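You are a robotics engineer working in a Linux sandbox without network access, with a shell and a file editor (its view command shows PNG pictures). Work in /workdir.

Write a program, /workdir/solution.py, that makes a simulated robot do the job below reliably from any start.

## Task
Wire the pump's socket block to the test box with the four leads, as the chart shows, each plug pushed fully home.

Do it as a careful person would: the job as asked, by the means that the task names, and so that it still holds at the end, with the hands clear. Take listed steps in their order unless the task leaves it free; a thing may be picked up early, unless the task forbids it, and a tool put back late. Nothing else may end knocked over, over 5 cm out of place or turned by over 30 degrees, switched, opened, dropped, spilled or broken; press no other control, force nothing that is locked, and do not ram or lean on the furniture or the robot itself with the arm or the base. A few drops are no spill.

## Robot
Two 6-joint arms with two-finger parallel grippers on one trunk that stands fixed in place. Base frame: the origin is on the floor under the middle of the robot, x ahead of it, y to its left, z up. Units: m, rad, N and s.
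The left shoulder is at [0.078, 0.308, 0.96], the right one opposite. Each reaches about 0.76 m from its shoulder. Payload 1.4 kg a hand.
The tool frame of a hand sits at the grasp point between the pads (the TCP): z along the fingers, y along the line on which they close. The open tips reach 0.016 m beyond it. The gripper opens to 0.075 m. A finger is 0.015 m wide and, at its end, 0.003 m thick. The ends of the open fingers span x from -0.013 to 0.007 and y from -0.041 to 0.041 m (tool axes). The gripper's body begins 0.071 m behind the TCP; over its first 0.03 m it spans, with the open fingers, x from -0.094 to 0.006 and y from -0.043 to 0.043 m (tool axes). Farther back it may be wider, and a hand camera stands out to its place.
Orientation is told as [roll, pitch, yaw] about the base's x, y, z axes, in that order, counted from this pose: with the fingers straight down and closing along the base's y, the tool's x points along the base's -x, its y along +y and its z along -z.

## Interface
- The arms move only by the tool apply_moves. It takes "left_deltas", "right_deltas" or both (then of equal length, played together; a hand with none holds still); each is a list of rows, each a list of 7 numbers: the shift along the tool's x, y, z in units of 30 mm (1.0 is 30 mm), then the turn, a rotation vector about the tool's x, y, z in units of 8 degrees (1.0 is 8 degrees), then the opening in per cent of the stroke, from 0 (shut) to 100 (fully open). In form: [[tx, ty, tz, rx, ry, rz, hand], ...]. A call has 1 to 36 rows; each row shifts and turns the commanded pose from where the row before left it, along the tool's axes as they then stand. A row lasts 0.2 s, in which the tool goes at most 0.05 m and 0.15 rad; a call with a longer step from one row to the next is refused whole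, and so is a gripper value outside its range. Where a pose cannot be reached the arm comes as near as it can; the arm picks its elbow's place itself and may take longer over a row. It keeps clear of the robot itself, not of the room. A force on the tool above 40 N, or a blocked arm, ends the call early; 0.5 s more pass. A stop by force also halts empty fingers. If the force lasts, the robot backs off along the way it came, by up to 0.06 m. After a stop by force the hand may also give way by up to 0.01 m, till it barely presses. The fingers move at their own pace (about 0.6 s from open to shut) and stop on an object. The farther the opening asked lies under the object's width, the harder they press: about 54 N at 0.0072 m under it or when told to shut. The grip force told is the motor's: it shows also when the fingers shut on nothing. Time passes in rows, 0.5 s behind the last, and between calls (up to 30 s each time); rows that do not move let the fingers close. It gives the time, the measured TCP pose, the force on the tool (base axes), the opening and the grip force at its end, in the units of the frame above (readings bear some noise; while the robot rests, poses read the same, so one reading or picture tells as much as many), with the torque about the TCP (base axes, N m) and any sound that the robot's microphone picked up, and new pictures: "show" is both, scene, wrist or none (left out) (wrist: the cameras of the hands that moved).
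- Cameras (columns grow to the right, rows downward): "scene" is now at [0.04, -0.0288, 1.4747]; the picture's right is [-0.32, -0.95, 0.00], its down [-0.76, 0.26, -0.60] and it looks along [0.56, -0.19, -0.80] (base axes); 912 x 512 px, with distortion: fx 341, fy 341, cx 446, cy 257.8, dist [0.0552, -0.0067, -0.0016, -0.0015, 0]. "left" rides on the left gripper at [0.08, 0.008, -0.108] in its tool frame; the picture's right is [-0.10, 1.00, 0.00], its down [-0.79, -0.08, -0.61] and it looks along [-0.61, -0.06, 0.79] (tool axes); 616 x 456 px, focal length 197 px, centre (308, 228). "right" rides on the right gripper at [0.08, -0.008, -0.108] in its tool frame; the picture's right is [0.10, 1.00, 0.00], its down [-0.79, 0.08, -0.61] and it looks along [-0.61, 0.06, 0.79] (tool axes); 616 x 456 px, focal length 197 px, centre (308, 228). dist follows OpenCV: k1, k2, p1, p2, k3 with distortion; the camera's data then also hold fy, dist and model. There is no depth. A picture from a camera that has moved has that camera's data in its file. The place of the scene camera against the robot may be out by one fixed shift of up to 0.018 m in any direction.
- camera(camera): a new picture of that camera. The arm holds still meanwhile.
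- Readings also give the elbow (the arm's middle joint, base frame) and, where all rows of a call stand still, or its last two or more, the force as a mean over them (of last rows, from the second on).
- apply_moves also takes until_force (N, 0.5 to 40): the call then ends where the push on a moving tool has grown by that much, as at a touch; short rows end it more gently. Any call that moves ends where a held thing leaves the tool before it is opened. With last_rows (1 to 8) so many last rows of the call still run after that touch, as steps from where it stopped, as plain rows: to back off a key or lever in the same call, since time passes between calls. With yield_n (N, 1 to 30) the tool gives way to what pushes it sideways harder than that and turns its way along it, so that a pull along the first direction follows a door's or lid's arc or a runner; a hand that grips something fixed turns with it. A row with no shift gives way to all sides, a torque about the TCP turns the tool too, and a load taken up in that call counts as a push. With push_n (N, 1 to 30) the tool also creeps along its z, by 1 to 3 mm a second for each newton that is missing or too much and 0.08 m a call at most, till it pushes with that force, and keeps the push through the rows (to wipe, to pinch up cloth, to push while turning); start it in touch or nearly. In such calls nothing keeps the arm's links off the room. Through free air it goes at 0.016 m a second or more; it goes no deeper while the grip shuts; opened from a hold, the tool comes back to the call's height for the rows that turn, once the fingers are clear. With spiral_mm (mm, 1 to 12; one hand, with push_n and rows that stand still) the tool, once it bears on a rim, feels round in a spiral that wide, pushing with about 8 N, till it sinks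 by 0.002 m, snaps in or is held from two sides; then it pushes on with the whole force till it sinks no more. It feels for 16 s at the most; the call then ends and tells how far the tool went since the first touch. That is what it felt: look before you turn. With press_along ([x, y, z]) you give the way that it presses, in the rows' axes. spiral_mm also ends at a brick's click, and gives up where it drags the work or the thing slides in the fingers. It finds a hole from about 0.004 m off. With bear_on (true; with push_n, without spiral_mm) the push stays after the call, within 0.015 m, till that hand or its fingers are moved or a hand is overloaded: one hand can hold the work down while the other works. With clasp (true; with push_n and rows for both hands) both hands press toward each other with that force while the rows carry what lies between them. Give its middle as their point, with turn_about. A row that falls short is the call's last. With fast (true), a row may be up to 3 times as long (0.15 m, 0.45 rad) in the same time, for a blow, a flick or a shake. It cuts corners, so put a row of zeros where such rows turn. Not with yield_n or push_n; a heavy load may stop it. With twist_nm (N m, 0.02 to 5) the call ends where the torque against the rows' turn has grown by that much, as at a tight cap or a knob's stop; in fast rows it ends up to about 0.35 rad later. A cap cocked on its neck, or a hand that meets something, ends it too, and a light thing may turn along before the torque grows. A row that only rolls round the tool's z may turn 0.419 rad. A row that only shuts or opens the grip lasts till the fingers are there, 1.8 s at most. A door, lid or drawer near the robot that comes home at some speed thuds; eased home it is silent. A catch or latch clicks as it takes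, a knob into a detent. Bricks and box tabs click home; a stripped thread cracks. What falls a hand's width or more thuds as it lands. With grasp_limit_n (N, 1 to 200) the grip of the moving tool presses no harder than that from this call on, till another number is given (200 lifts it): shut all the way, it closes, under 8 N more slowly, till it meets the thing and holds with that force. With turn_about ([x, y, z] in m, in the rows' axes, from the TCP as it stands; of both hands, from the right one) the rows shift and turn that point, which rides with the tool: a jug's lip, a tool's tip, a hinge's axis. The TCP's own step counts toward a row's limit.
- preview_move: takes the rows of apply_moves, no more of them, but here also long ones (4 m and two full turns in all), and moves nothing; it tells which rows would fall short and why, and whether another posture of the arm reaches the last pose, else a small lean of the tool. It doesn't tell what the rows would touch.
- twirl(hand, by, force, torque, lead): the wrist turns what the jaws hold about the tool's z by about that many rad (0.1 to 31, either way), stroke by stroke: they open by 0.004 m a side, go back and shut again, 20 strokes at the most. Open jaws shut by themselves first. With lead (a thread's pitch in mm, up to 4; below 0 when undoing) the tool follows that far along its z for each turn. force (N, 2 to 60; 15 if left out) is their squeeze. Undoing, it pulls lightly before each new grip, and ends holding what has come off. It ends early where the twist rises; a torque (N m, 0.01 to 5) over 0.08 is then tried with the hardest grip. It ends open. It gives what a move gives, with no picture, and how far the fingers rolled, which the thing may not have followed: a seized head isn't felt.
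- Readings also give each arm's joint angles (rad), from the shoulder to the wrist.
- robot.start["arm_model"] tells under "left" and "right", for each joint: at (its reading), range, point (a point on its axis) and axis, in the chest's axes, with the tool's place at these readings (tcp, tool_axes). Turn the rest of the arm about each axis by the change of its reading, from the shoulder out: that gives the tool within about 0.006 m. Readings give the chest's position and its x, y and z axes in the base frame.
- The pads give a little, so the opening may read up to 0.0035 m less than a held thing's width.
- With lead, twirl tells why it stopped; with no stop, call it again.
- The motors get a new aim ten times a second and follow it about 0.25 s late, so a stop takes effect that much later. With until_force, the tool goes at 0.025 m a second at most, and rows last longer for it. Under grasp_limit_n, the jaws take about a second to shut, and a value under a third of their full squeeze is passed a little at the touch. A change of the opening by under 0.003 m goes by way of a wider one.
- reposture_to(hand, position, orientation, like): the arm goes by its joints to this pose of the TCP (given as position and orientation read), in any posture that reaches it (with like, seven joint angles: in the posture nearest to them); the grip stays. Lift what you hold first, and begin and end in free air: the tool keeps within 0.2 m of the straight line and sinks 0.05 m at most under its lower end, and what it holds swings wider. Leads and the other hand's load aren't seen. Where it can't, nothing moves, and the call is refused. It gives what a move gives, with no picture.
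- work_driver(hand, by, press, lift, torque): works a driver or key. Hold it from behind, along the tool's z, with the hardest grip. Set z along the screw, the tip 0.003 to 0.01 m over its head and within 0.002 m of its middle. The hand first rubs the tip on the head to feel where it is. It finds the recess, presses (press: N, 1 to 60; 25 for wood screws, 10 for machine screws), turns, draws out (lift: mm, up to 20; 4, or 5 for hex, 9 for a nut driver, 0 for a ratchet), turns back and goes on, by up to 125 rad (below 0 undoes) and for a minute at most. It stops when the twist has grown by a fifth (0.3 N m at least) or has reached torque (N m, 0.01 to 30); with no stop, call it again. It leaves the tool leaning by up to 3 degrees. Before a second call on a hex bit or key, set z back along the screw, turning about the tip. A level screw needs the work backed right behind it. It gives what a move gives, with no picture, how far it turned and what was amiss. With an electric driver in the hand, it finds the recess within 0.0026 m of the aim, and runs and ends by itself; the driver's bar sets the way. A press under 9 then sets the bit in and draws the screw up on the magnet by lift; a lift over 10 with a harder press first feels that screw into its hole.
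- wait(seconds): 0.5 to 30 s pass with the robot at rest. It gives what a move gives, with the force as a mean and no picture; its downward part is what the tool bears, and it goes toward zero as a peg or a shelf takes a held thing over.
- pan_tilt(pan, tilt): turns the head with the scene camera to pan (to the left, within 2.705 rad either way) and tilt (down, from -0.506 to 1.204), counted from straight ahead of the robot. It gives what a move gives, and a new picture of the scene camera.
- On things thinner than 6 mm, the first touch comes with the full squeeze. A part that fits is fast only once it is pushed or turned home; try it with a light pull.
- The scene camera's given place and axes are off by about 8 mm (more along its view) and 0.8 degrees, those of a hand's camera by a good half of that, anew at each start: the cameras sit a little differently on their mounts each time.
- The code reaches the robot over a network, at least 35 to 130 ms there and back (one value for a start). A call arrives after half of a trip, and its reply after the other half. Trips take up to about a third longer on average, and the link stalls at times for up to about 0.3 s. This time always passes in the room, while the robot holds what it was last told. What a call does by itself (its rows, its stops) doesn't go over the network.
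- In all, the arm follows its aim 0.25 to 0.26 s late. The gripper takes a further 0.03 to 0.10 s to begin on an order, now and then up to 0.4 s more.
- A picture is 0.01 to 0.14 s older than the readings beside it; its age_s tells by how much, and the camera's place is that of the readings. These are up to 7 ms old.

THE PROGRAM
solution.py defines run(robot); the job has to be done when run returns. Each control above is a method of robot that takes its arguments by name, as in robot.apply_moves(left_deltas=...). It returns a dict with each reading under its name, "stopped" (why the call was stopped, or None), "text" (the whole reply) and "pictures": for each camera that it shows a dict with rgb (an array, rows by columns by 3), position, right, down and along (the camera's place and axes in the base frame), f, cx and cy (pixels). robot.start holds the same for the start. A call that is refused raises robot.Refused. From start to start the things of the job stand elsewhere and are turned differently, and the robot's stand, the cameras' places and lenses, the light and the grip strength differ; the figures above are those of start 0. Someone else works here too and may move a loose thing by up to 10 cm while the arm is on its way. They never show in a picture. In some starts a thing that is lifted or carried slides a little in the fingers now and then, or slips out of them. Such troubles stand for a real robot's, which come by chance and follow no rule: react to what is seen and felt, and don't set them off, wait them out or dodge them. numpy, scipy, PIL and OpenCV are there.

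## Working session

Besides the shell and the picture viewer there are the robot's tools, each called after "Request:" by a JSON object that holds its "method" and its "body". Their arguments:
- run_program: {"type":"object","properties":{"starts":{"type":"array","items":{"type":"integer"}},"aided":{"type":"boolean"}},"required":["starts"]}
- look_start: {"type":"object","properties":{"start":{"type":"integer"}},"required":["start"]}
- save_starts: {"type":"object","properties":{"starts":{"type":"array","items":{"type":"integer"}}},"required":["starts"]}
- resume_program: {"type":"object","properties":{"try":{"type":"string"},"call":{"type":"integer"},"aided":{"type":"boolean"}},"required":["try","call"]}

Start 0 reads:
time: 0.0
left_position: [0.2882, 0.4246, 1.0209]
left_orientation: [0.0, 0.005, 0.009]
left_wrist_force: [0.0, 0.4, 1.0]
left_moment: [0.02, -0.03, 0.02]
left_width: 0.075
left_grasp_force: 0.1
left_joint angles: [-0.429, 0.119, 0.0, 1.539, 1.489, 1.574, -0.421]
left_elbow: [0.1089, 0.3217, 1.2202]
right_position: [0.2315, -0.4955, 1.0209]
right_orientation: [-0.009, 0.003, -0.01]
right_wrist_force: [0.1, 0.8, -0.2]
right_moment: [0.01, 0.02, 0.0]
right_width: 0.0748
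right_grasp_force: 0.1
right_joint angles: [-0.731, 0.082, 0.0, 1.58, 1.478, 1.58, -0.721]
right_elbow: [0.0919, -0.3263, 1.2227]
chest position: [-0.0001, 0.0001, 0.96]
chest axes: [[1.0, -0.0004, 0.0], [0.0004, 1.0, 0.0], [0.0, 0.0, 1.0]]
head pan, tilt: [-0.323, 0.934]
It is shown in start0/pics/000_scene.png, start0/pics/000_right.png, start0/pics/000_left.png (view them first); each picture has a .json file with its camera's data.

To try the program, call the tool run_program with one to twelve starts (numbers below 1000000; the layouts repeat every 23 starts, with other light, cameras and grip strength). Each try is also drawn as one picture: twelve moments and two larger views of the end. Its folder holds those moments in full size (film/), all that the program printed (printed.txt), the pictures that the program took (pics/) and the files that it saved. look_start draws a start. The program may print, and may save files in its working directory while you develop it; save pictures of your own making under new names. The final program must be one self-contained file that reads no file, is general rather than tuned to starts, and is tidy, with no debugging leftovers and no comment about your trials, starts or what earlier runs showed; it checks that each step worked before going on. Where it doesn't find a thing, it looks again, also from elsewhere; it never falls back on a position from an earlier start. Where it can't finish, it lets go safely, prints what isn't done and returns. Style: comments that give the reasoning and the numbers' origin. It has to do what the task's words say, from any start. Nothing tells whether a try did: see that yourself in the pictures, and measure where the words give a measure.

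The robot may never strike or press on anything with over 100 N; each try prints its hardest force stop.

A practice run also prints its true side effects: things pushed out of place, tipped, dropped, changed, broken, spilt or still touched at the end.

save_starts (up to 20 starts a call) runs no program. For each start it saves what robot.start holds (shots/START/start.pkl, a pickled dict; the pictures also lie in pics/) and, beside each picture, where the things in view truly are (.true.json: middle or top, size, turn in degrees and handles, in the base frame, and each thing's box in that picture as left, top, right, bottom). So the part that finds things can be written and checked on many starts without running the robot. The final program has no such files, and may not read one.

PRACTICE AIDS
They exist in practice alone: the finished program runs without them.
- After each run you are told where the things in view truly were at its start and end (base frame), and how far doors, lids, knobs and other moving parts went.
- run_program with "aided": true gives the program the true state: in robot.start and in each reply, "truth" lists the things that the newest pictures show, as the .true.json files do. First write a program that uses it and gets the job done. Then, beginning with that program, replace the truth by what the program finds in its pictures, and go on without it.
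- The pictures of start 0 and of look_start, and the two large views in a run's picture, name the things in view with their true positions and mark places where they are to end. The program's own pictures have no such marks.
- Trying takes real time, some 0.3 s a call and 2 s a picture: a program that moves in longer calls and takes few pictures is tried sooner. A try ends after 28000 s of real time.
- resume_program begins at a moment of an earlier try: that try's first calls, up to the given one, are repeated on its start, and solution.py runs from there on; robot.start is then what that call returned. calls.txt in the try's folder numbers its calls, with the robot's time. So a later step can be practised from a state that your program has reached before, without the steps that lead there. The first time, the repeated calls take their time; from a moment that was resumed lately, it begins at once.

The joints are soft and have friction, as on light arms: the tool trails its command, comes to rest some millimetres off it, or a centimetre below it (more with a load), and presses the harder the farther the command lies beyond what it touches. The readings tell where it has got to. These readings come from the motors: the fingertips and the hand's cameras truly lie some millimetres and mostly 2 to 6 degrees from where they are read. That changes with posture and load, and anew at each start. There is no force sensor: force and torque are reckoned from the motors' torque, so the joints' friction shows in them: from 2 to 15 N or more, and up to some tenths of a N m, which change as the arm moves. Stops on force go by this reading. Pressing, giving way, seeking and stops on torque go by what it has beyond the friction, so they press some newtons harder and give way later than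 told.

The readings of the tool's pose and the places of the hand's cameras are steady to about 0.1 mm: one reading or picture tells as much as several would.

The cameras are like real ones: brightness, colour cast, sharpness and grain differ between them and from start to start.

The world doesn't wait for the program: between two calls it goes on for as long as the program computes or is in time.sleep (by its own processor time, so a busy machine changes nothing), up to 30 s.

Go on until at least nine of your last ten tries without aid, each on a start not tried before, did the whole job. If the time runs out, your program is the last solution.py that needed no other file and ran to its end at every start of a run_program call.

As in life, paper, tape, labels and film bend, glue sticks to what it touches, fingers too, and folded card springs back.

```bash
cd /workdir; ls -laR . | head -50; cat start0/pics/*.json; nproc; free -g; python3 -V; pip list 2>/dev/null | head -50
```

```text
.:
total 16
drwxr-xr-x  4 agent agent 4096 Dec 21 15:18 .
drwxr-xr-x 22 root  root  4096 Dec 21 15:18 ..
drwxr-xr-x  2 agent agent 4096 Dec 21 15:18 pics
drwxr-xr-x  3 agent agent 4096 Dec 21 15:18 start0

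./pics:
total 8
drwxr-xr-x 2 agent agent 4096 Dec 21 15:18 .
drwxr-xr-x 4 agent agent 4096 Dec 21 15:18 ..

./start0:
total 12
drwxr-xr-x 3 agent agent 4096 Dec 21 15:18 .
drwxr-xr-x 4 agent agent 4096 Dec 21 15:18 ..
drwxr-xr-x 2 agent agent 4096 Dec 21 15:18 pics

./start0/pics:
total 1220
drwxr-xr-x 2 agent agent   4096 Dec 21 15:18 .
drwxr-xr-x 3 agent agent   4096 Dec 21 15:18 ..
-rw-r--r-- 1 agent agent    200 Jan  1  1970 000_left.json
-rw-r--r-- 1 agent agent 332628 Jan  1  1970 000_left.png
-rw-r--r-- 1 agent agent    200 Jan  1  1970 000_right.json
-rw-r--r-- 1 agent agent 317308 Jan  1  1970 000_right.png
-rw-r--r-- 1 agent agent    277 Jan  1  1970 000_scene.json
-rw-r--r-- 1 agent agent 570171 Jan  1  1970 000_scene.png
{"position": [0.2089, 0.4313, 1.1286], "right": [0.0885, 0.9961, -0.0005], "down": [0.7908, -0.0699, 0.6081], "along": [0.6057, -0.0543, -0.7938], "f": 196.6, "cx": 308.0, "cy": 228.0, "age_s": 0.037}{"position": [0.1517, -0.5018, 1.1287], "right": [-0.0868, 0.9962, -0.0092], "down": [0.7898, 0.0744, 0.6088], "along": [0.6072, 0.0457, -0.7932], "f": 196.6, "cx": 308.0, "cy": 228.0, "age_s": 0.053}{"position": [0.04, -0.0288, 1.4747], "right": [-0.3176, -0.9482, 0.0], "down": [-0.7618, 0.2552, -0.5954], "along": [0.5646, -0.1891, -0.8034], "f": 341.0, "cx": 446.0, "cy": 257.8, "fy": 341.0, "dist": [0.0552, -0.0067, -0.0016, -0.0015, 0], "model": "radial", "age_s": 0.04}2
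               total        used        free      shared  buff/cache   available
Mem:               3           0           3           0           0           3
Swap:              0           0           0
Python 3.13.15
```

View /workdir/start0/pics/000_scene.png

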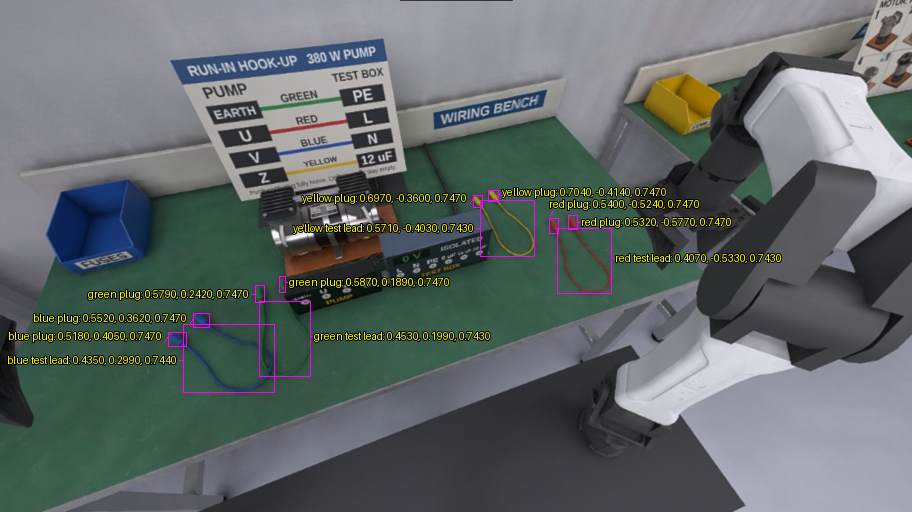

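View /workdir/start0/pics/000_right.png

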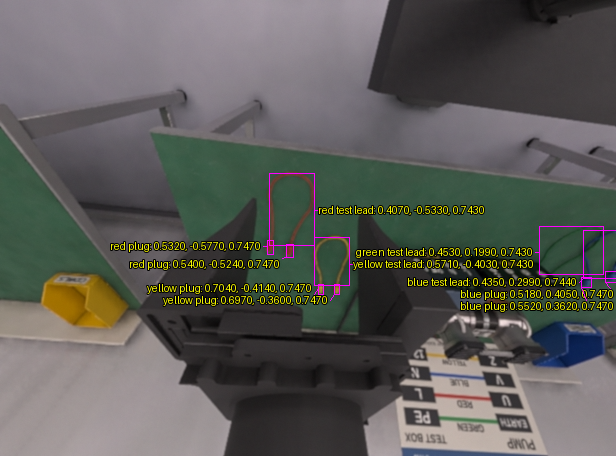

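View /workdir/start0/pics/000_left.png

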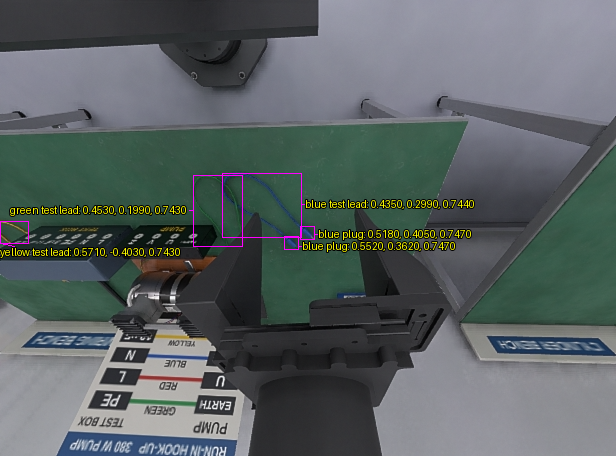

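Request:
{"method": "save_starts", "body": {"starts": [0,1,2,3,4,5,6,7,8,9,10,11,12,13,14,15,16,17,18,19]}}

```text
shots/0: start.pkl, pics/000_scene.true.json, pics/000_right.true.json, pics/000_left.true.json
shots/1: start.pkl, pics/000_scene.true.json, pics/000_right.true.json, pics/000_left.true.json
shots/2: start.pkl, pics/000_scene.true.json, pics/000_right.true.json, pics/000_left.true.json
shots/3: start.pkl, pics/000_scene.true.json, pics/000_right.true.json, pics/000_left.true.json
shots/4: start.pkl, pics/000_scene.true.json, pics/000_right.true.json, pics/000_left.true.json
shots/5: start.pkl, pics/000_scene.true.json, pics/000_right.true.json, pics/000_left.true.json
shots/6: start.pkl, pics/000_scene.true.json, pics/000_right.true.json, pics/000_left.true.json
shots/7: start.pkl, pics/000_scene.true.json, pics/000_right.true.json, pics/000_left.true.json
shots/8: start.pkl, pics/000_scene.true.json, pics/000_right.true.json, pics/000_left.true.json
shots/9: start.pkl, pics/000_scene.true.json, pics/000_right.true.json, pics/000_left.true.json
shots/10: start.pkl, pics/000_scene.true.json, pics/000_right.true.json, pics/000_left.true.json
shots/11: start.pkl, pics/000_scene.true.json, pics/000_right.true.json, pics/000_left.true.json
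shots/12: start.pkl, pics/000_scene.true.json, pics/000_right.true.json, pics/000_left.true.json
shots/13: start.pkl, pics/000_scene.true.json, pics/000_right.true.json, pics/000_left.true.json
shots/14: start.pkl, pics/000_scene.true.json, pics/000_right.true.json, pics/000_left.true.json
shots/15: start.pkl, pics/000_scene.true.json, pics/000_right.true.json, pics/000_left.true.json
shots/16: start.pkl, pics/000_scene.true.json, pics/000_right.true.json, pics/000_left.true.json
shots/17: start.pkl, pics/000_scene.true.json, pics/000_right.true.json, pics/000_left.true.json
shots/18: start.pkl, pics/000_scene.true.json, pics/000_right.true.json, pics/000_left.true.json
shots/19: start.pkl, pics/000_scene.true.json, pics/000_right.true.json, pics/000_left.true.json
```

```bash
cd /workdir; ls -R shots | head -40; python3 -c "
import numpy, scipy, cv2, PIL; print(numpy.__version__, scipy.__version__, cv2.__version__, PIL.__version__)"; python3 -c "import matplotlib" ; python3 -c "import sklearn"; python3 -c "import torch"; which gcc g++ cc
```

```text
shots:
0
1
10
11
12
13
14
15
16
17
18
19
2
3
4
5
6
7
8
9

shots/0:
pics
start.pkl

shots/0/pics:
000_left.json
000_left.png
000_left.true.json
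000_right.json
000_right.png
000_right.true.json
000_scene.json
000_scene.png
000_scene.true.json

shots/1:
pics
start.pkl
2.3.5 1.16.1 4.12.0 12.3.0Traceback (most recent call last):
  File "<string>", line 1, in <module>
    import matplotlib
ModuleNotFoundError: No module named 'matplotlib'
Traceback (most recent call last):
  File "<string>", line 1, in <module>
    import sklearn
ModuleNotFoundError: No module named 'sklearn'
Traceback (most recent call last):
  File "<string>", line 1, in <module>
    import torch
ModuleNotFoundError: No module named 'torch'
which: no gcc in (/usr/local/sbin:/usr/local/bin:/usr/sbin:/usr/bin:/sbin:/bin)
which: no g++ in (/usr/local/sbin:/usr/local/bin:/usr/sbin:/usr/bin:/sbin:/bin)
which: no cc in (/usr/local/sbin:/usr/local/bin:/usr/sbin:/usr/bin:/sbin:/bin)
```

```bash
cd /workdir; cat shots/0/pics/000_scene.true.json; echo; python3 -c "
import pickle
d=pickle.load(open('shots/0/start.pkl','rb'))
for k,v in d.items():
    if k=='pictures':
        for c,p in v.items(): print(c,{a:(b if a!='rgb' else b.shape) for a,b in p.items()})
    else: print(k,repr(v))
"
```

```text
{"time_s": 0.0, "things": [{"name": "green test lead", "centre": [0.453, 0.199, 0.743], "corners": [[0.384, 0.16, 0.742], [0.564, 0.186, 0.747], [0.556, 0.239, 0.747], [0.369, 0.213, 0.742]], "top_z": 0.747, "box": [259, 301, 310, 376]}, {"name": "green plug", "centre": [0.579, 0.242, 0.747], "size": [0.014, 0.014, 0.052], "yaw": -82.0, "tilt": 90, "foot_top_z": [0.739, 0.755], "box": [255, 285, 264, 302]}, {"name": "green plug", "centre": [0.587, 0.189, 0.747], "size": [0.014, 0.014, 0.052], "yaw": -83.0, "tilt": 90, "foot_top_z": [0.74, 0.754], "box": [279, 276, 285, 292]}, {"name": "red test lead", "centre": [0.407, -0.533, 0.743], "corners": [[0.51, -0.574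, 0.747], [0.517, -0.521, 0.747], [0.337, -0.49, 0.742], [0.331, -0.557, 0.742]], "top_z": 0.747, "box": [557, 228, 611, 293]}, {"name": "red plug", "centre": [0.54, -0.524, 0.747], "size": [0.014, 0.014, 0.052], "yaw": -98.0, "tilt": 90, "foot_top_z": [0.74, 0.754], "box": [549, 218, 558, 233]}, {"name": "red plug", "centre": [0.532, -0.577, 0.747], "size": [0.014, 0.014, 0.052], "yaw": -98.0, "tilt": 90, "foot_top_z": [0.74, 0.754], "box": [568, 215, 577, 229]}, {"name": "blue test lead", "centre": [0.435, 0.299, 0.744], "corners": [[0.4, 0.222, 0.745], [0.533, 0.349, 0.747], [0.501, 0.391, 0.747], [0.359, 0.265, 0.745]], "top_z": 0.747, "box": [183, 324, 274, 392]}, {"name": "blue plug", "centre": [0.518, 0.405, 0.747], "size": [0.014, 0.014, 0.052], "yaw": -51.0, "tilt": 90, "foot_top_z": [0.74, 0.754], "box": [168, 332, 186, 346]}, {"name": "blue plug", "centre": [0.552, 0.362, 0.747], "size": [0.014, 0.014, 0.052], "yaw": -54.0, "tilt": 90, "foot_top_z": [0.739, 0.755], "box": [193, 313, 209, 327]}, {"name": "yellow test lead", "centre": [0.571, -0.403, 0.743], "corners": [[0.495, -0.437, 0.742], [0.681, -0.416, 0.747], [0.675, -0.363, 0.747], [0.487, -0.382, 0.742]], "top_z": 0.747, "box": [480, 200, 534, 256]}, {"name": "yellow plug", "centre": [0.697, -0.36, 0.747], "size": [0.014, 0.014, 0.052], "yaw": -83.0, "tilt": 90, "foot_top_z": [0.74, 0.754], "box": [473, 195, 482, 207]}, {"name": "yellow plug", "centre": [0.704, -0.414, 0.747], "size": [0.014, 0.014, 0.052], "yaw": -83.0, "tilt": 90, "foot_top_z": [0.74, 0.754], "box": [488, 190, 498, 201]}]}
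stopped None
text 'time: 0.0\nleft_position: [0.2882, 0.4246, 1.0209]\nleft_orientation: [0.0, 0.005, 0.009]\nleft_wrist_force: [0.0, 0.4, 1.0]\nleft_moment: [0.02, -0.03, 0.02]\nleft_width: 0.075\nleft_grasp_force: 0.1\nleft_joint angles: [-0.429, 0.119, 0.0, 1.539, 1.489, 1.574, -0.421]\nleft_elbow: [0.1089, 0.3217, 1.2202]\nright_position: [0.2315, -0.4955, 1.0209]\nright_orientation: [-0.009, 0.003, -0.01]\nright_wrist_force: [0.1, 0.8, -0.2]\nright_moment: [0.01, 0.02, 0.0]\nright_width: 0.0748\nright_grasp_force: 0.1\nright_joint angles: [-0.731, 0.082, 0.0, 1.58, 1.478, 1.58, -0.721]\nright_elbow: [0.0919, -0.3263, 1.2227]\nchest position: [-0.0001, 0.0001, 0.96]\nchest axes: [[1.0, -0.0004, 0.0], [0.0004, 1.0, 0.0], [0.0, 0.0, 1.0]]\nhead pan, tilt: [-0.323, 0.934]'
time 0.0
left_position [0.2882, 0.4246, 1.0209]
left_orientation [0.0, 0.005, 0.009]
left_wrist_force [0.0, 0.4, 1.0]
left_moment [0.02, -0.03, 0.02]
left_width 0.075
left_grasp_force 0.1
left_joint angles [-0.429, 0.119, 0.0, 1.539, 1.489, 1.574, -0.421]
left_elbow [0.1089, 0.3217, 1.2202]
right_position [0.2315, -0.4955, 1.0209]
right_orientation [-0.009, 0.003, -0.01]
right_wrist_force [0.1, 0.8, -0.2]
right_moment [0.01, 0.02, 0.0]
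right_width 0.0748
right_grasp_force 0.1
right_joint angles [-0.731, 0.082, 0.0, 1.58, 1.478, 1.58, -0.721]
right_elbow [0.0919, -0.3263, 1.2227]
chest position [-0.0001, 0.0001, 0.96]
chest axes [[1.0, -0.0004, 0.0], [0.0004, 1.0, 0.0], [0.0, 0.0, 1.0]]
head pan, tilt [-0.323, 0.934]
scene {'position': array([ 0.04  , -0.0288,  1.4747]), 'right': array([-0.3176, -0.9482,  0.    ]), 'down': array([-0.7618,  0.2552, -0.5954]), 'along': array([ 0.5646, -0.1891, -0.8034]), 'f': 341.0, 'cx': 446.0, 'cy': 257.8, 'fy': 341.0, 'dist': array([ 0.0552, -0.0067, -0.0016, -0.0015,  0.    ]), 'model': 'radial', 'age_s': 0.04, 'rgb': (512, 912, 3)}
right {'position': array([ 0.1517, -0.5018,  1.1287]), 'right': array([-0.0868,  0.9962, -0.0092]), 'down': array([0.7898, 0.0744, 0.6088]), 'along': array([ 0.6072,  0.0457, -0.7932]), 'f': 196.6, 'cx': 308.0, 'cy': 228.0, 'age_s': 0.053, 'rgb': (456, 616, 3)}
left {'position': array([0.2089, 0.4313, 1.1286]), 'right': array([ 8.850e-02,  9.961e-01, -5.000e-04]), 'down': array([ 0.7908, -0.0699,  0.6081]), 'along': array([ 0.6057, -0.0543, -0.7938]), 'f': 196.6, 'cx': 308.0, 'cy': 228.0, 'age_s': 0.037, 'rgb': (456, 616, 3)}
arm_model {'left': {'at': [-0.42987, 0.11868, 0.0, 1.53868, 1.48911, 1.57359, -0.42028], 'range': [[-2.58309, 3.01942], [-1.53589, 2.05949], [0.0, 0.0], [0.03491, 3.05433], [-1.53589, 1.53589], [0.03491, 3.10669], [-2.05949, 2.05949]], 'point': [[0.06, 0.3, -0.0409], [0.0782, 0.3083, 0.0], [0.0782, 0.3083, 0.0], [0.1066, 0.3213, 0.2621], [0.3332, 0.4252, 0.3007], [0.3688, 0.4415, 0.2265], [0.3327, 0.4251, 0.1914]], 'axis': [[0.0, 0.0, -1.0], [-0.4167, 0.909, 0.0], [0.0, 0.0, 0.0], [-0.4167, 0.909, 0.0], [-0.4167, 0.909, 0.0], [0.909, 0.4167, -0.005], [0.0058, -0.0005, 1.0]], 'slides': [False, False, False, False, False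, False, False], 'tcp': [0.2879, 0.4247, 0.0607], 'tool_axes': [[-0.9999, -0.0095, 0.0058], [-0.0095, 1.0, 0.0005], [-0.0058, 0.0005, -1.0]]}, 'right': {'at': [-0.73199, 0.08133, 0.0, 1.57987, 1.47794, 1.58022, -0.72152], 'range': [[-2.58309, 3.01942], [-1.53589, 2.05949], [0.0, 0.0], [0.03491, 3.05433], [-1.53589, 1.53589], [0.03491, 3.10669], [-2.05949, 2.05949]], 'point': [[0.06, -0.3, -0.0409], [0.0749, -0.3133, 0.0], [0.0749, -0.3133, 0.0], [0.0908, -0.3277, 0.2631], [0.2764, -0.4944, 0.3008], [0.3059, -0.5209, 0.2269], [0.2763, -0.4948, 0.1915]], 'axis': [[0.0, 0.0, 1.0], [0.6683, 0.7439, 0.0], [0.0, 0.0, 0.0], [0.6683, 0.7439, 0.0], [0.6683, 0.7439, 0.0], [-0.7439, 0.6683, -0.0026], [-0.0043, -0.0087, -1.0]], 'slides': [False, False, False, False, False, False, False], 'tcp': [0.2318, -0.4955, 0.0607], 'tool_axes': [[-0.9999, 0.0105, 0.0042], [0.0104, 0.9999, -0.0087], [-0.0043, -0.0087, -1.0]]}}
```

Request:
{"method": "save_starts", "body": {"starts": [20,21,22,23,24,25,26,27,28,29,30,31,32,33,34,35,36,37,38,39]}}

```text
shots/20: start.pkl, pics/000_scene.true.json, pics/000_right.true.json, pics/000_left.true.json
shots/21: start.pkl, pics/000_scene.true.json, pics/000_right.true.json, pics/000_left.true.json
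shots/22: start.pkl, pics/000_scene.true.json, pics/000_right.true.json, pics/000_left.true.json
shots/23: start.pkl, pics/000_scene.true.json, pics/000_right.true.json, pics/000_left.true.json
shots/24: start.pkl, pics/000_scene.true.json, pics/000_right.true.json, pics/000_left.true.json
shots/25: start.pkl, pics/000_scene.true.json, pics/000_right.true.json, pics/000_left.true.json
shots/26: start.pkl, pics/000_scene.true.json, pics/000_right.true.json, pics/000_left.true.json
shots/27: start.pkl, pics/000_scene.true.json, pics/000_right.true.json, pics/000_left.true.json
shots/28: start.pkl, pics/000_scene.true.json, pics/000_right.true.json, pics/000_left.true.json
shots/29: start.pkl, pics/000_scene.true.json, pics/000_right.true.json, pics/000_left.true.json
shots/30: start.pkl, pics/000_scene.true.json, pics/000_right.true.json, pics/000_left.true.json
shots/31: start.pkl, pics/000_scene.true.json, pics/000_right.true.json, pics/000_left.true.json
shots/32: start.pkl, pics/000_scene.true.json, pics/000_right.true.json, pics/000_left.true.json
shots/33: start.pkl, pics/000_scene.true.json, pics/000_right.true.json, pics/000_left.true.json
shots/34: start.pkl, pics/000_scene.true.json, pics/000_right.true.json, pics/000_left.true.json
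shots/35: start.pkl, pics/000_scene.true.json, pics/000_right.true.json, pics/000_left.true.json
shots/36: start.pkl, pics/000_scene.true.json, pics/000_right.true.json, pics/000_left.true.json
shots/37: start.pkl, pics/000_scene.true.json, pics/000_right.true.json, pics/000_left.true.json
shots/38: start.pkl, pics/000_scene.true.json, pics/000_right.true.json, pics/000_left.true.json
shots/39: start.pkl, pics/000_scene.true.json, pics/000_right.true.json, pics/000_left.true.json
```

View /workdir/shots/0/pics/000_scene.png

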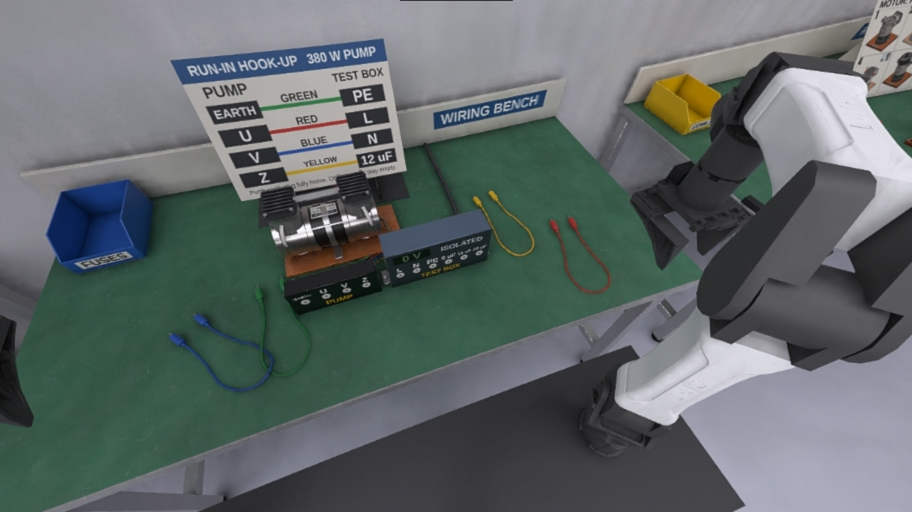

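```bash
cd /workdir; mkdir -p v; cat > mont.py <<'E'
import sys,cv2,numpy as np
def mont(ims,cols):
    h=max(i.shape[0] for i in ims); w=max(i.shape[1] for i in ims)
    rows=(len(ims)+cols-1)//cols
    M=np.zeros((rows*h,cols*w,3),np.uint8)
    for k,i in enumerate(ims):
        if i.ndim==2: i=cv2.cvtColor(i,cv2.COLOR_GRAY2BGR)
        M[k//cols*h:k//cols*h+i.shape[0],k%cols*w:k%cols*w+i.shape[1]]=i
    return M
E
python3 -c "
from mont import *
for b in range(4):
    ims=[]
    for s in range(1+b*6,7+b*6):
        im=cv2.imread(f'shots/{s}/pics/000_scene.png'); cv2.putText(im,str(s),(10,30),0,1,(0,0,255),2); ims.append(im)
    cv2.imwrite(f'v/m{b}.png',mont(ims,2))
"
```

```text
(no output)
```

View /workdir/v/m0.png

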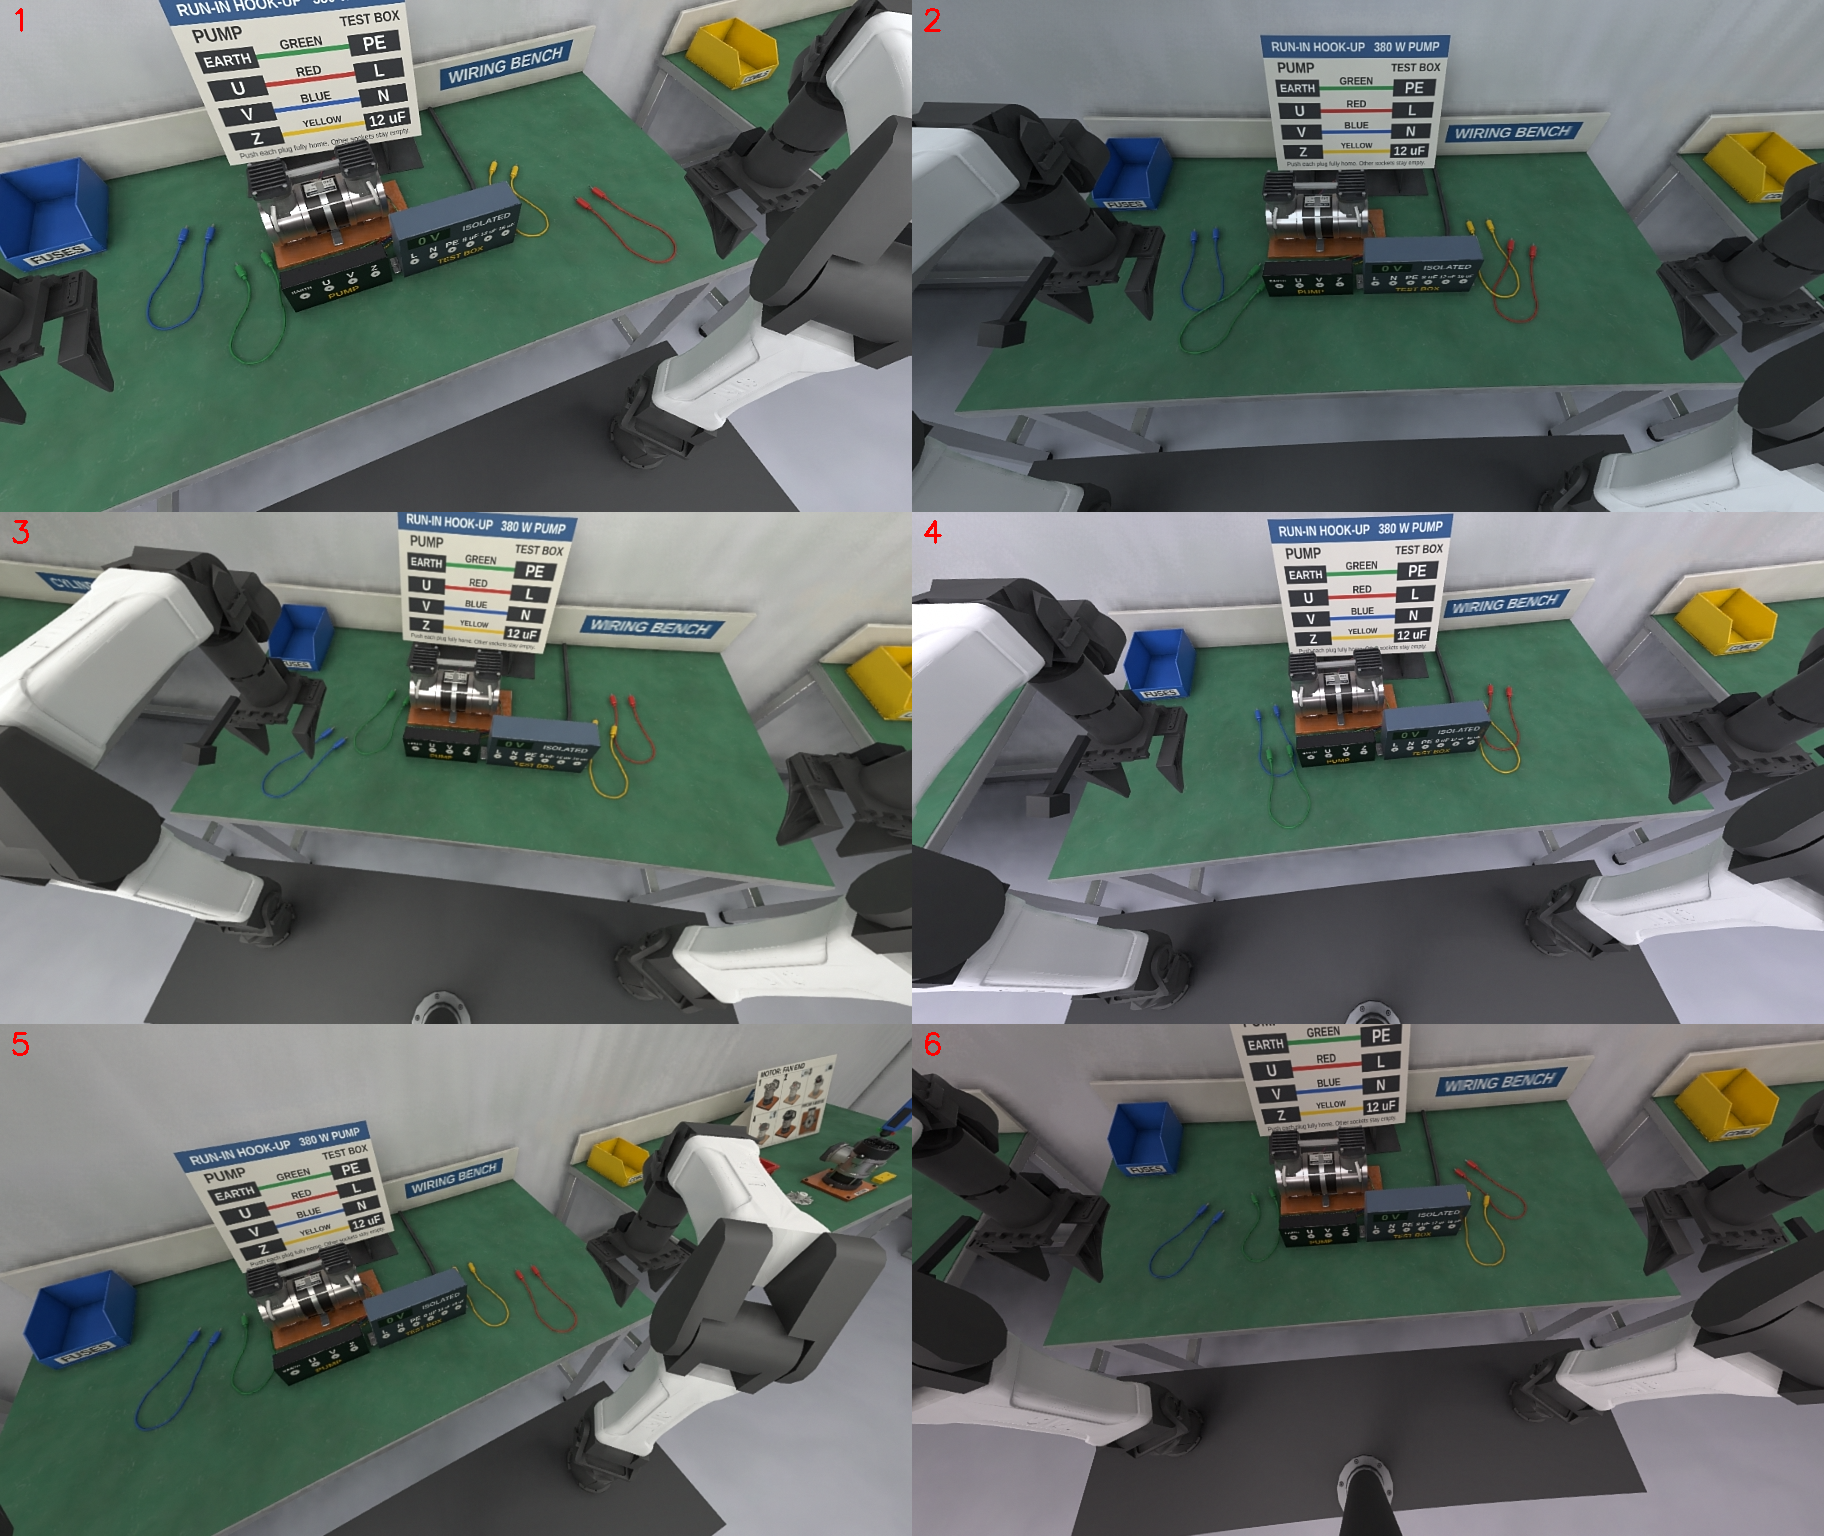

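View /workdir/v/m1.png

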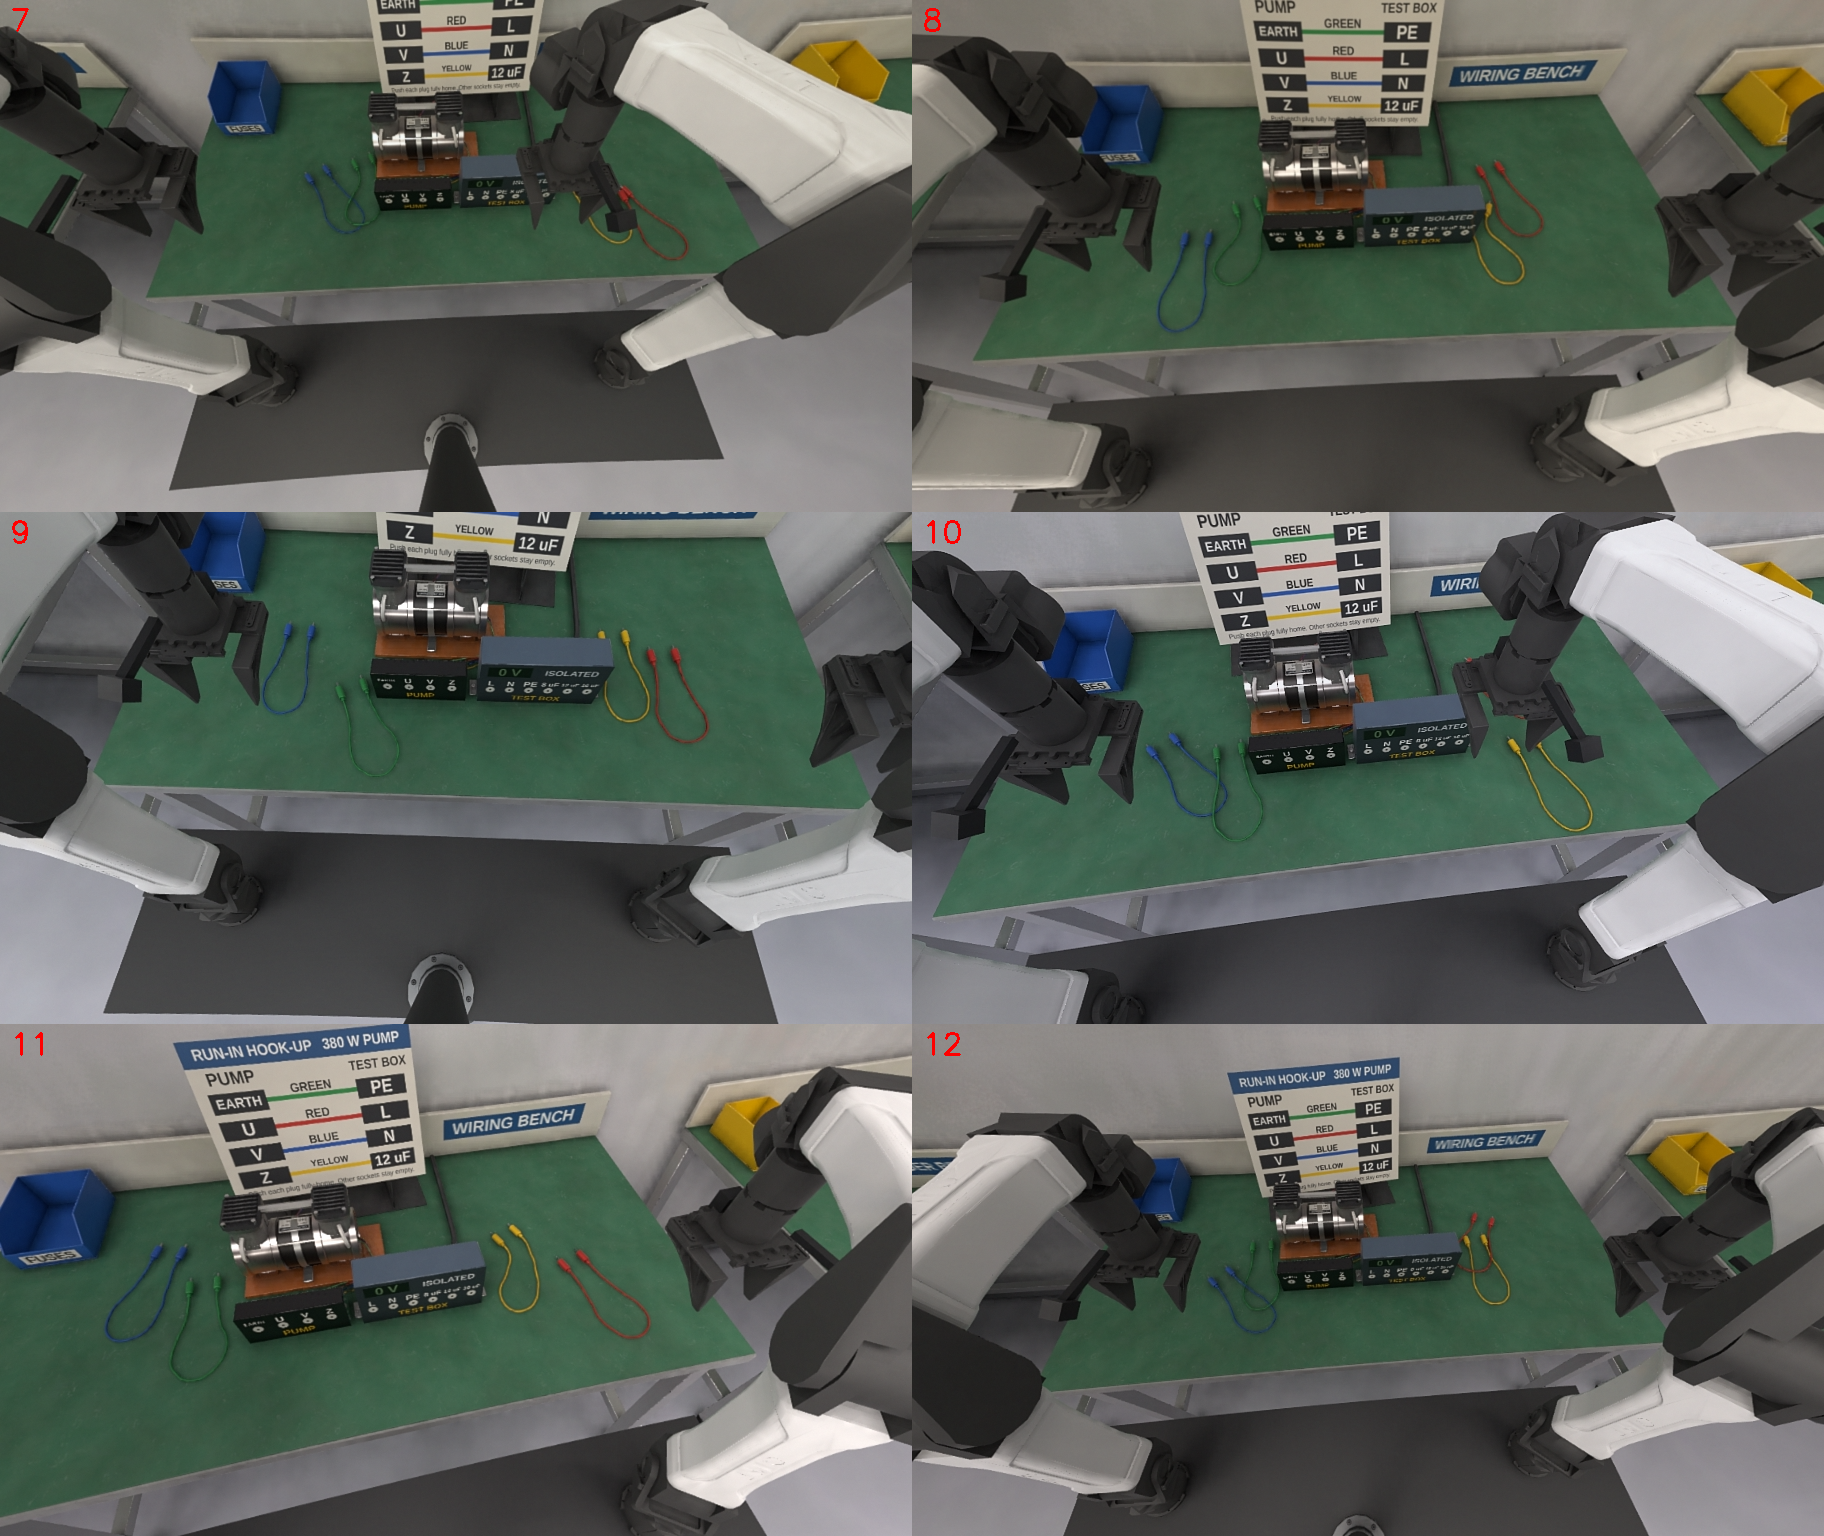

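```bash
cd /workdir; python3 -c "
from mont import *
ims=[]
for s in range(13,25):
    im=cv2.imread(f'shots/{s}/pics/000_scene.png')[:400,120:760].copy(); cv2.putText(im,str(s),(10,30),0,1,(0,0,255),2); ims.append(im)
cv2.imwrite(f'v/m2.png',mont(ims,3))
import json,pickle
for s in range(40):
    T={}
    for c in ['scene','left','right']:
        for t in json.load(open(f'shots/{s}/pics/000_{c}.true.json'))['things']:
            if 'plug' in t['name']: T[(t['name'][0],tuple(t['centre']))]=t['yaw']
            elif 'lead' not in t['name']: print(t)
    d=pickle.load(open(f'shots/{s}/start.pkl','rb'))
    p=d['pictures']
    if s<26: print(s,' '.join(f'{k[0]}({k[1][0]:.2f},{k[1][1]:.2f},{k[1][2]:.3f},{v:.0f})' for k,v in sorted(T.items())),'|',round(p['scene']['f']),round(p['left']['f']),round(p['right']['f']),d['chest position'][2], p['scene']['position'][2])
"
```

```text
0 b(0.52,0.41,0.747,-51) b(0.55,0.36,0.747,-54) g(0.58,0.24,0.747,-82) g(0.59,0.19,0.747,-83) r(0.53,-0.58,0.747,-98) r(0.54,-0.52,0.747,-98) y(0.70,-0.36,0.747,-83) y(0.70,-0.41,0.747,-83) | 341 197 197 0.96 1.4747
1 b(0.75,0.25,0.747,-107) b(0.77,0.30,0.747,-107) g(0.63,0.20,0.747,-74) g(0.64,0.15,0.747,-74) r(0.54,-0.55,0.747,-73) r(0.55,-0.60,0.747,-73) y(0.69,-0.46,0.747,-128) y(0.72,-0.41,0.747,-128) | 414 197 197 0.9599 1.4722
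2 b(0.68,0.37,0.747,-79) b(0.69,0.32,0.747,-80) g(0.53,0.18,0.747,-126) g(0.57,0.20,0.747,-120) r(0.61,-0.49,0.747,-112) r(0.63,-0.44,0.747,-112) y(0.70,-0.35,0.747,-87) y(0.70,-0.41,0.747,-88) | 360 197 197 0.9601 1.4754
3 b(0.52,0.35,0.747,-123) b(0.55,0.40,0.747,-123) g(0.69,0.20,0.747,-108) g(0.71,0.25,0.747,-108) r(0.76,-0.42,0.747,-87) r(0.76,-0.48,0.747,-87) y(0.64,-0.41,0.747,-106) y(0.66,-0.36,0.747,-107) | 311 197 197 0.9601 1.4659
4 b(0.69,0.24,0.747,-78) b(0.70,0.18,0.747,-78) g(0.54,0.20,0.747,-81) g(0.55,0.15,0.747,-80) r(0.69,-0.52,0.747,-107) r(0.71,-0.46,0.747,-107) y(0.64,-0.37,0.747,-82) y(0.65,-0.42,0.747,-84) | 310 197 197 0.9601 1.4671
5 b(0.71,0.31,0.747,-119) b(0.74,0.35,0.747,-119) g(0.73,0.24,0.747,-88) r(0.54,-0.57,0.747,-96) r(0.55,-0.52,0.747,-96) y(0.64,-0.40,0.747,-97) y(0.65,-0.35,0.747,-97) | 320 197 197 0.96 1.482
6 b(0.61,0.35,0.747,-122) b(0.64,0.40,0.747,-122) g(0.66,0.26,0.747,-69) g(0.68,0.21,0.747,-69) r(0.71,-0.36,0.747,-55) r(0.74,-0.40,0.747,-55) y(0.60,-0.41,0.747,-111) y(0.62,-0.36,0.747,-111) | 303 197 197 0.96 1.4591
7 b(0.61,0.37,0.747,-58) b(0.64,0.32,0.747,-58) g(0.66,0.24,0.747,-67) g(0.68,0.20,0.747,-67) r(0.51,-0.50,0.747,-78) r(0.52,-0.52,0.747,-61) | 300 197 197 0.9599 1.4568
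8 b(0.53,0.31,0.747,-91) b(0.53,0.36,0.747,-91) g(0.62,0.26,0.747,-69) g(0.63,0.20,0.747,-69) r(0.71,-0.37,0.747,-76) r(0.73,-0.43,0.747,-76) y(0.59,-0.37,0.747,-112) y(0.61,-0.32,0.747,-112) | 358 197 197 0.96 1.4657
9 b(0.67,0.33,0.747,-92) b(0.67,0.39,0.747,-92) g(0.50,0.24,0.747,-66) g(0.53,0.20,0.747,-66) r(0.62,-0.45,0.747,-85) r(0.63,-0.50,0.747,-85) y(0.67,-0.34,0.747,-86) y(0.68,-0.40,0.747,-86) | 381 197 197 0.9599 1.4567
10 b(0.58,0.40,0.747,-55) b(0.61,0.35,0.747,-55) g(0.56,0.25,0.747,-82) g(0.57,0.20,0.747,-81) r(0.74,-0.35,0.747,-54) r(0.77,-0.40,0.747,-54) y(0.50,-0.41,0.747,-79) y(0.51,-0.47,0.747,-79) | 375 197 197 0.96 1.4681
11 b(0.76,0.42,0.747,-104) b(0.77,0.47,0.747,-104) g(0.66,0.39,0.747,-87) g(0.66,0.34,0.747,-87) r(0.56,-0.41,0.747,-73) r(0.57,-0.47,0.747,-73) y(0.66,-0.29,0.747,-68) y(0.68,-0.34,0.747,-68) | 411 197 197 0.9598 1.4764
12 b(0.54,0.36,0.747,-51) b(0.57,0.32,0.747,-51) g(0.66,0.26,0.747,-87) g(0.66,0.21,0.747,-87) r(0.70,-0.48,0.747,-117) r(0.72,-0.44,0.747,-117) y(0.63,-0.44,0.747,-90) y(0.63,-0.39,0.747,-90) | 308 197 197 0.96 1.4701
13 b(0.58,0.45,0.747,-54) b(0.61,0.41,0.747,-54) g(0.54,0.32,0.747,-57) g(0.57,0.27,0.747,-57) r(0.61,-0.46,0.747,-62) r(0.64,-0.50,0.747,-62) y(0.53,-0.42,0.747,-91) y(0.53,-0.36,0.747,-91) | 307 197 197 0.9602 1.4765
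14 b(0.71,0.40,0.747,-62) b(0.74,0.35,0.747,-62) g(0.57,0.15,0.747,-107) g(0.59,0.20,0.747,-107) r(0.67,-0.54,0.747,-112) r(0.69,-0.49,0.747,-114) y(0.66,-0.38,0.747,-68) | 411 197 197 0.9599 1.476
15 b(0.55,0.43,0.747,-82) b(0.56,0.38,0.747,-82) g(0.56,0.32,0.747,-84) g(0.57,0.27,0.747,-84) r(0.50,-0.51,0.747,-117) r(0.52,-0.47,0.747,-117) y(0.69,-0.35,0.747,-108) y(0.70,-0.30,0.747,-108) | 369 197 197 0.9598 1.465
16 b(0.59,0.31,0.747,-62) b(0.62,0.26,0.747,-62) g(0.68,0.17,0.747,-71) g(0.69,0.12,0.747,-71) r(0.62,-0.66,0.747,-121) y(0.69,-0.48,0.747,-69) | 418 197 197 0.9601 1.4713
17 b(0.57,0.36,0.747,-78) b(0.58,0.31,0.747,-79) g(0.57,0.17,0.747,-97) g(0.57,0.21,0.747,-100) r(0.73,-0.43,0.747,-87) r(0.74,-0.49,0.747,-87) y(0.58,-0.41,0.747,-104) y(0.59,-0.36,0.747,-104) | 313 197 197 0.96 1.469
18 b(0.73,0.22,0.747,-100) b(0.74,0.27,0.747,-100) g(0.58,0.23,0.747,-110) g(0.60,0.28,0.747,-110) r(0.73,-0.41,0.747,-106) r(0.74,-0.36,0.747,-106) | 359 197 197 0.9598 1.4697
19 b(0.68,0.17,0.747,-92) b(0.68,0.22,0.747,-92) g(0.59,0.13,0.747,-103) g(0.60,0.18,0.747,-103) r(0.72,-0.52,0.747,-124) r(0.75,-0.48,0.747,-124) y(0.56,-0.46,0.747,-83) y(0.57,-0.51,0.747,-83) | 332 197 197 0.9599 1.4685
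20 b(0.68,0.36,0.747,-94) b(0.68,0.41,0.747,-94) g(0.57,0.23,0.747,-73) g(0.58,0.17,0.747,-72) r(0.58,-0.49,0.747,-98) r(0.59,-0.43,0.747,-98) y(0.63,-0.39,0.747,-105) y(0.64,-0.34,0.747,-105) | 383 197 197 0.96 1.473
21 b(0.57,0.43,0.747,-74) b(0.59,0.38,0.747,-74) g(0.71,0.27,0.747,-105) g(0.73,0.32,0.747,-105) r(0.57,-0.45,0.747,-57) r(0.60,-0.49,0.747,-57) y(0.64,-0.32,0.747,-69) | 397 197 197 0.9598 1.4753
22 b(0.69,0.33,0.747,-119) b(0.71,0.38,0.747,-119) g(0.56,0.23,0.747,-94) g(0.56,0.28,0.747,-94) r(0.64,-0.50,0.747,-122) r(0.67,-0.46,0.747,-122) y(0.54,-0.35,0.747,-89) y(0.55,-0.40,0.747,-89) | 370 197 197 0.9599 1.4646
23 b(0.52,0.41,0.747,-51) b(0.55,0.36,0.747,-54) g(0.58,0.24,0.747,-82) g(0.59,0.19,0.747,-83) r(0.53,-0.58,0.747,-98) r(0.54,-0.52,0.747,-98) y(0.70,-0.36,0.747,-83) y(0.70,-0.41,0.747,-83) | 311 197 197 0.9601 1.4537
24 b(0.75,0.25,0.747,-107) b(0.77,0.30,0.747,-107) g(0.63,0.20,0.747,-74) g(0.64,0.15,0.747,-74) r(0.54,-0.55,0.747,-73) r(0.55,-0.60,0.747,-73) y(0.72,-0.41,0.747,-128) | 378 197 197 0.96 1.4687
25 b(0.68,0.37,0.747,-79) b(0.69,0.32,0.747,-80) g(0.53,0.18,0.747,-126) g(0.57,0.20,0.747,-120) r(0.61,-0.49,0.747,-112) r(0.63,-0.44,0.747,-112) y(0.70,-0.35,0.747,-87) y(0.70,-0.41,0.747,-88) | 304 197 197 0.9601 1.4661
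```

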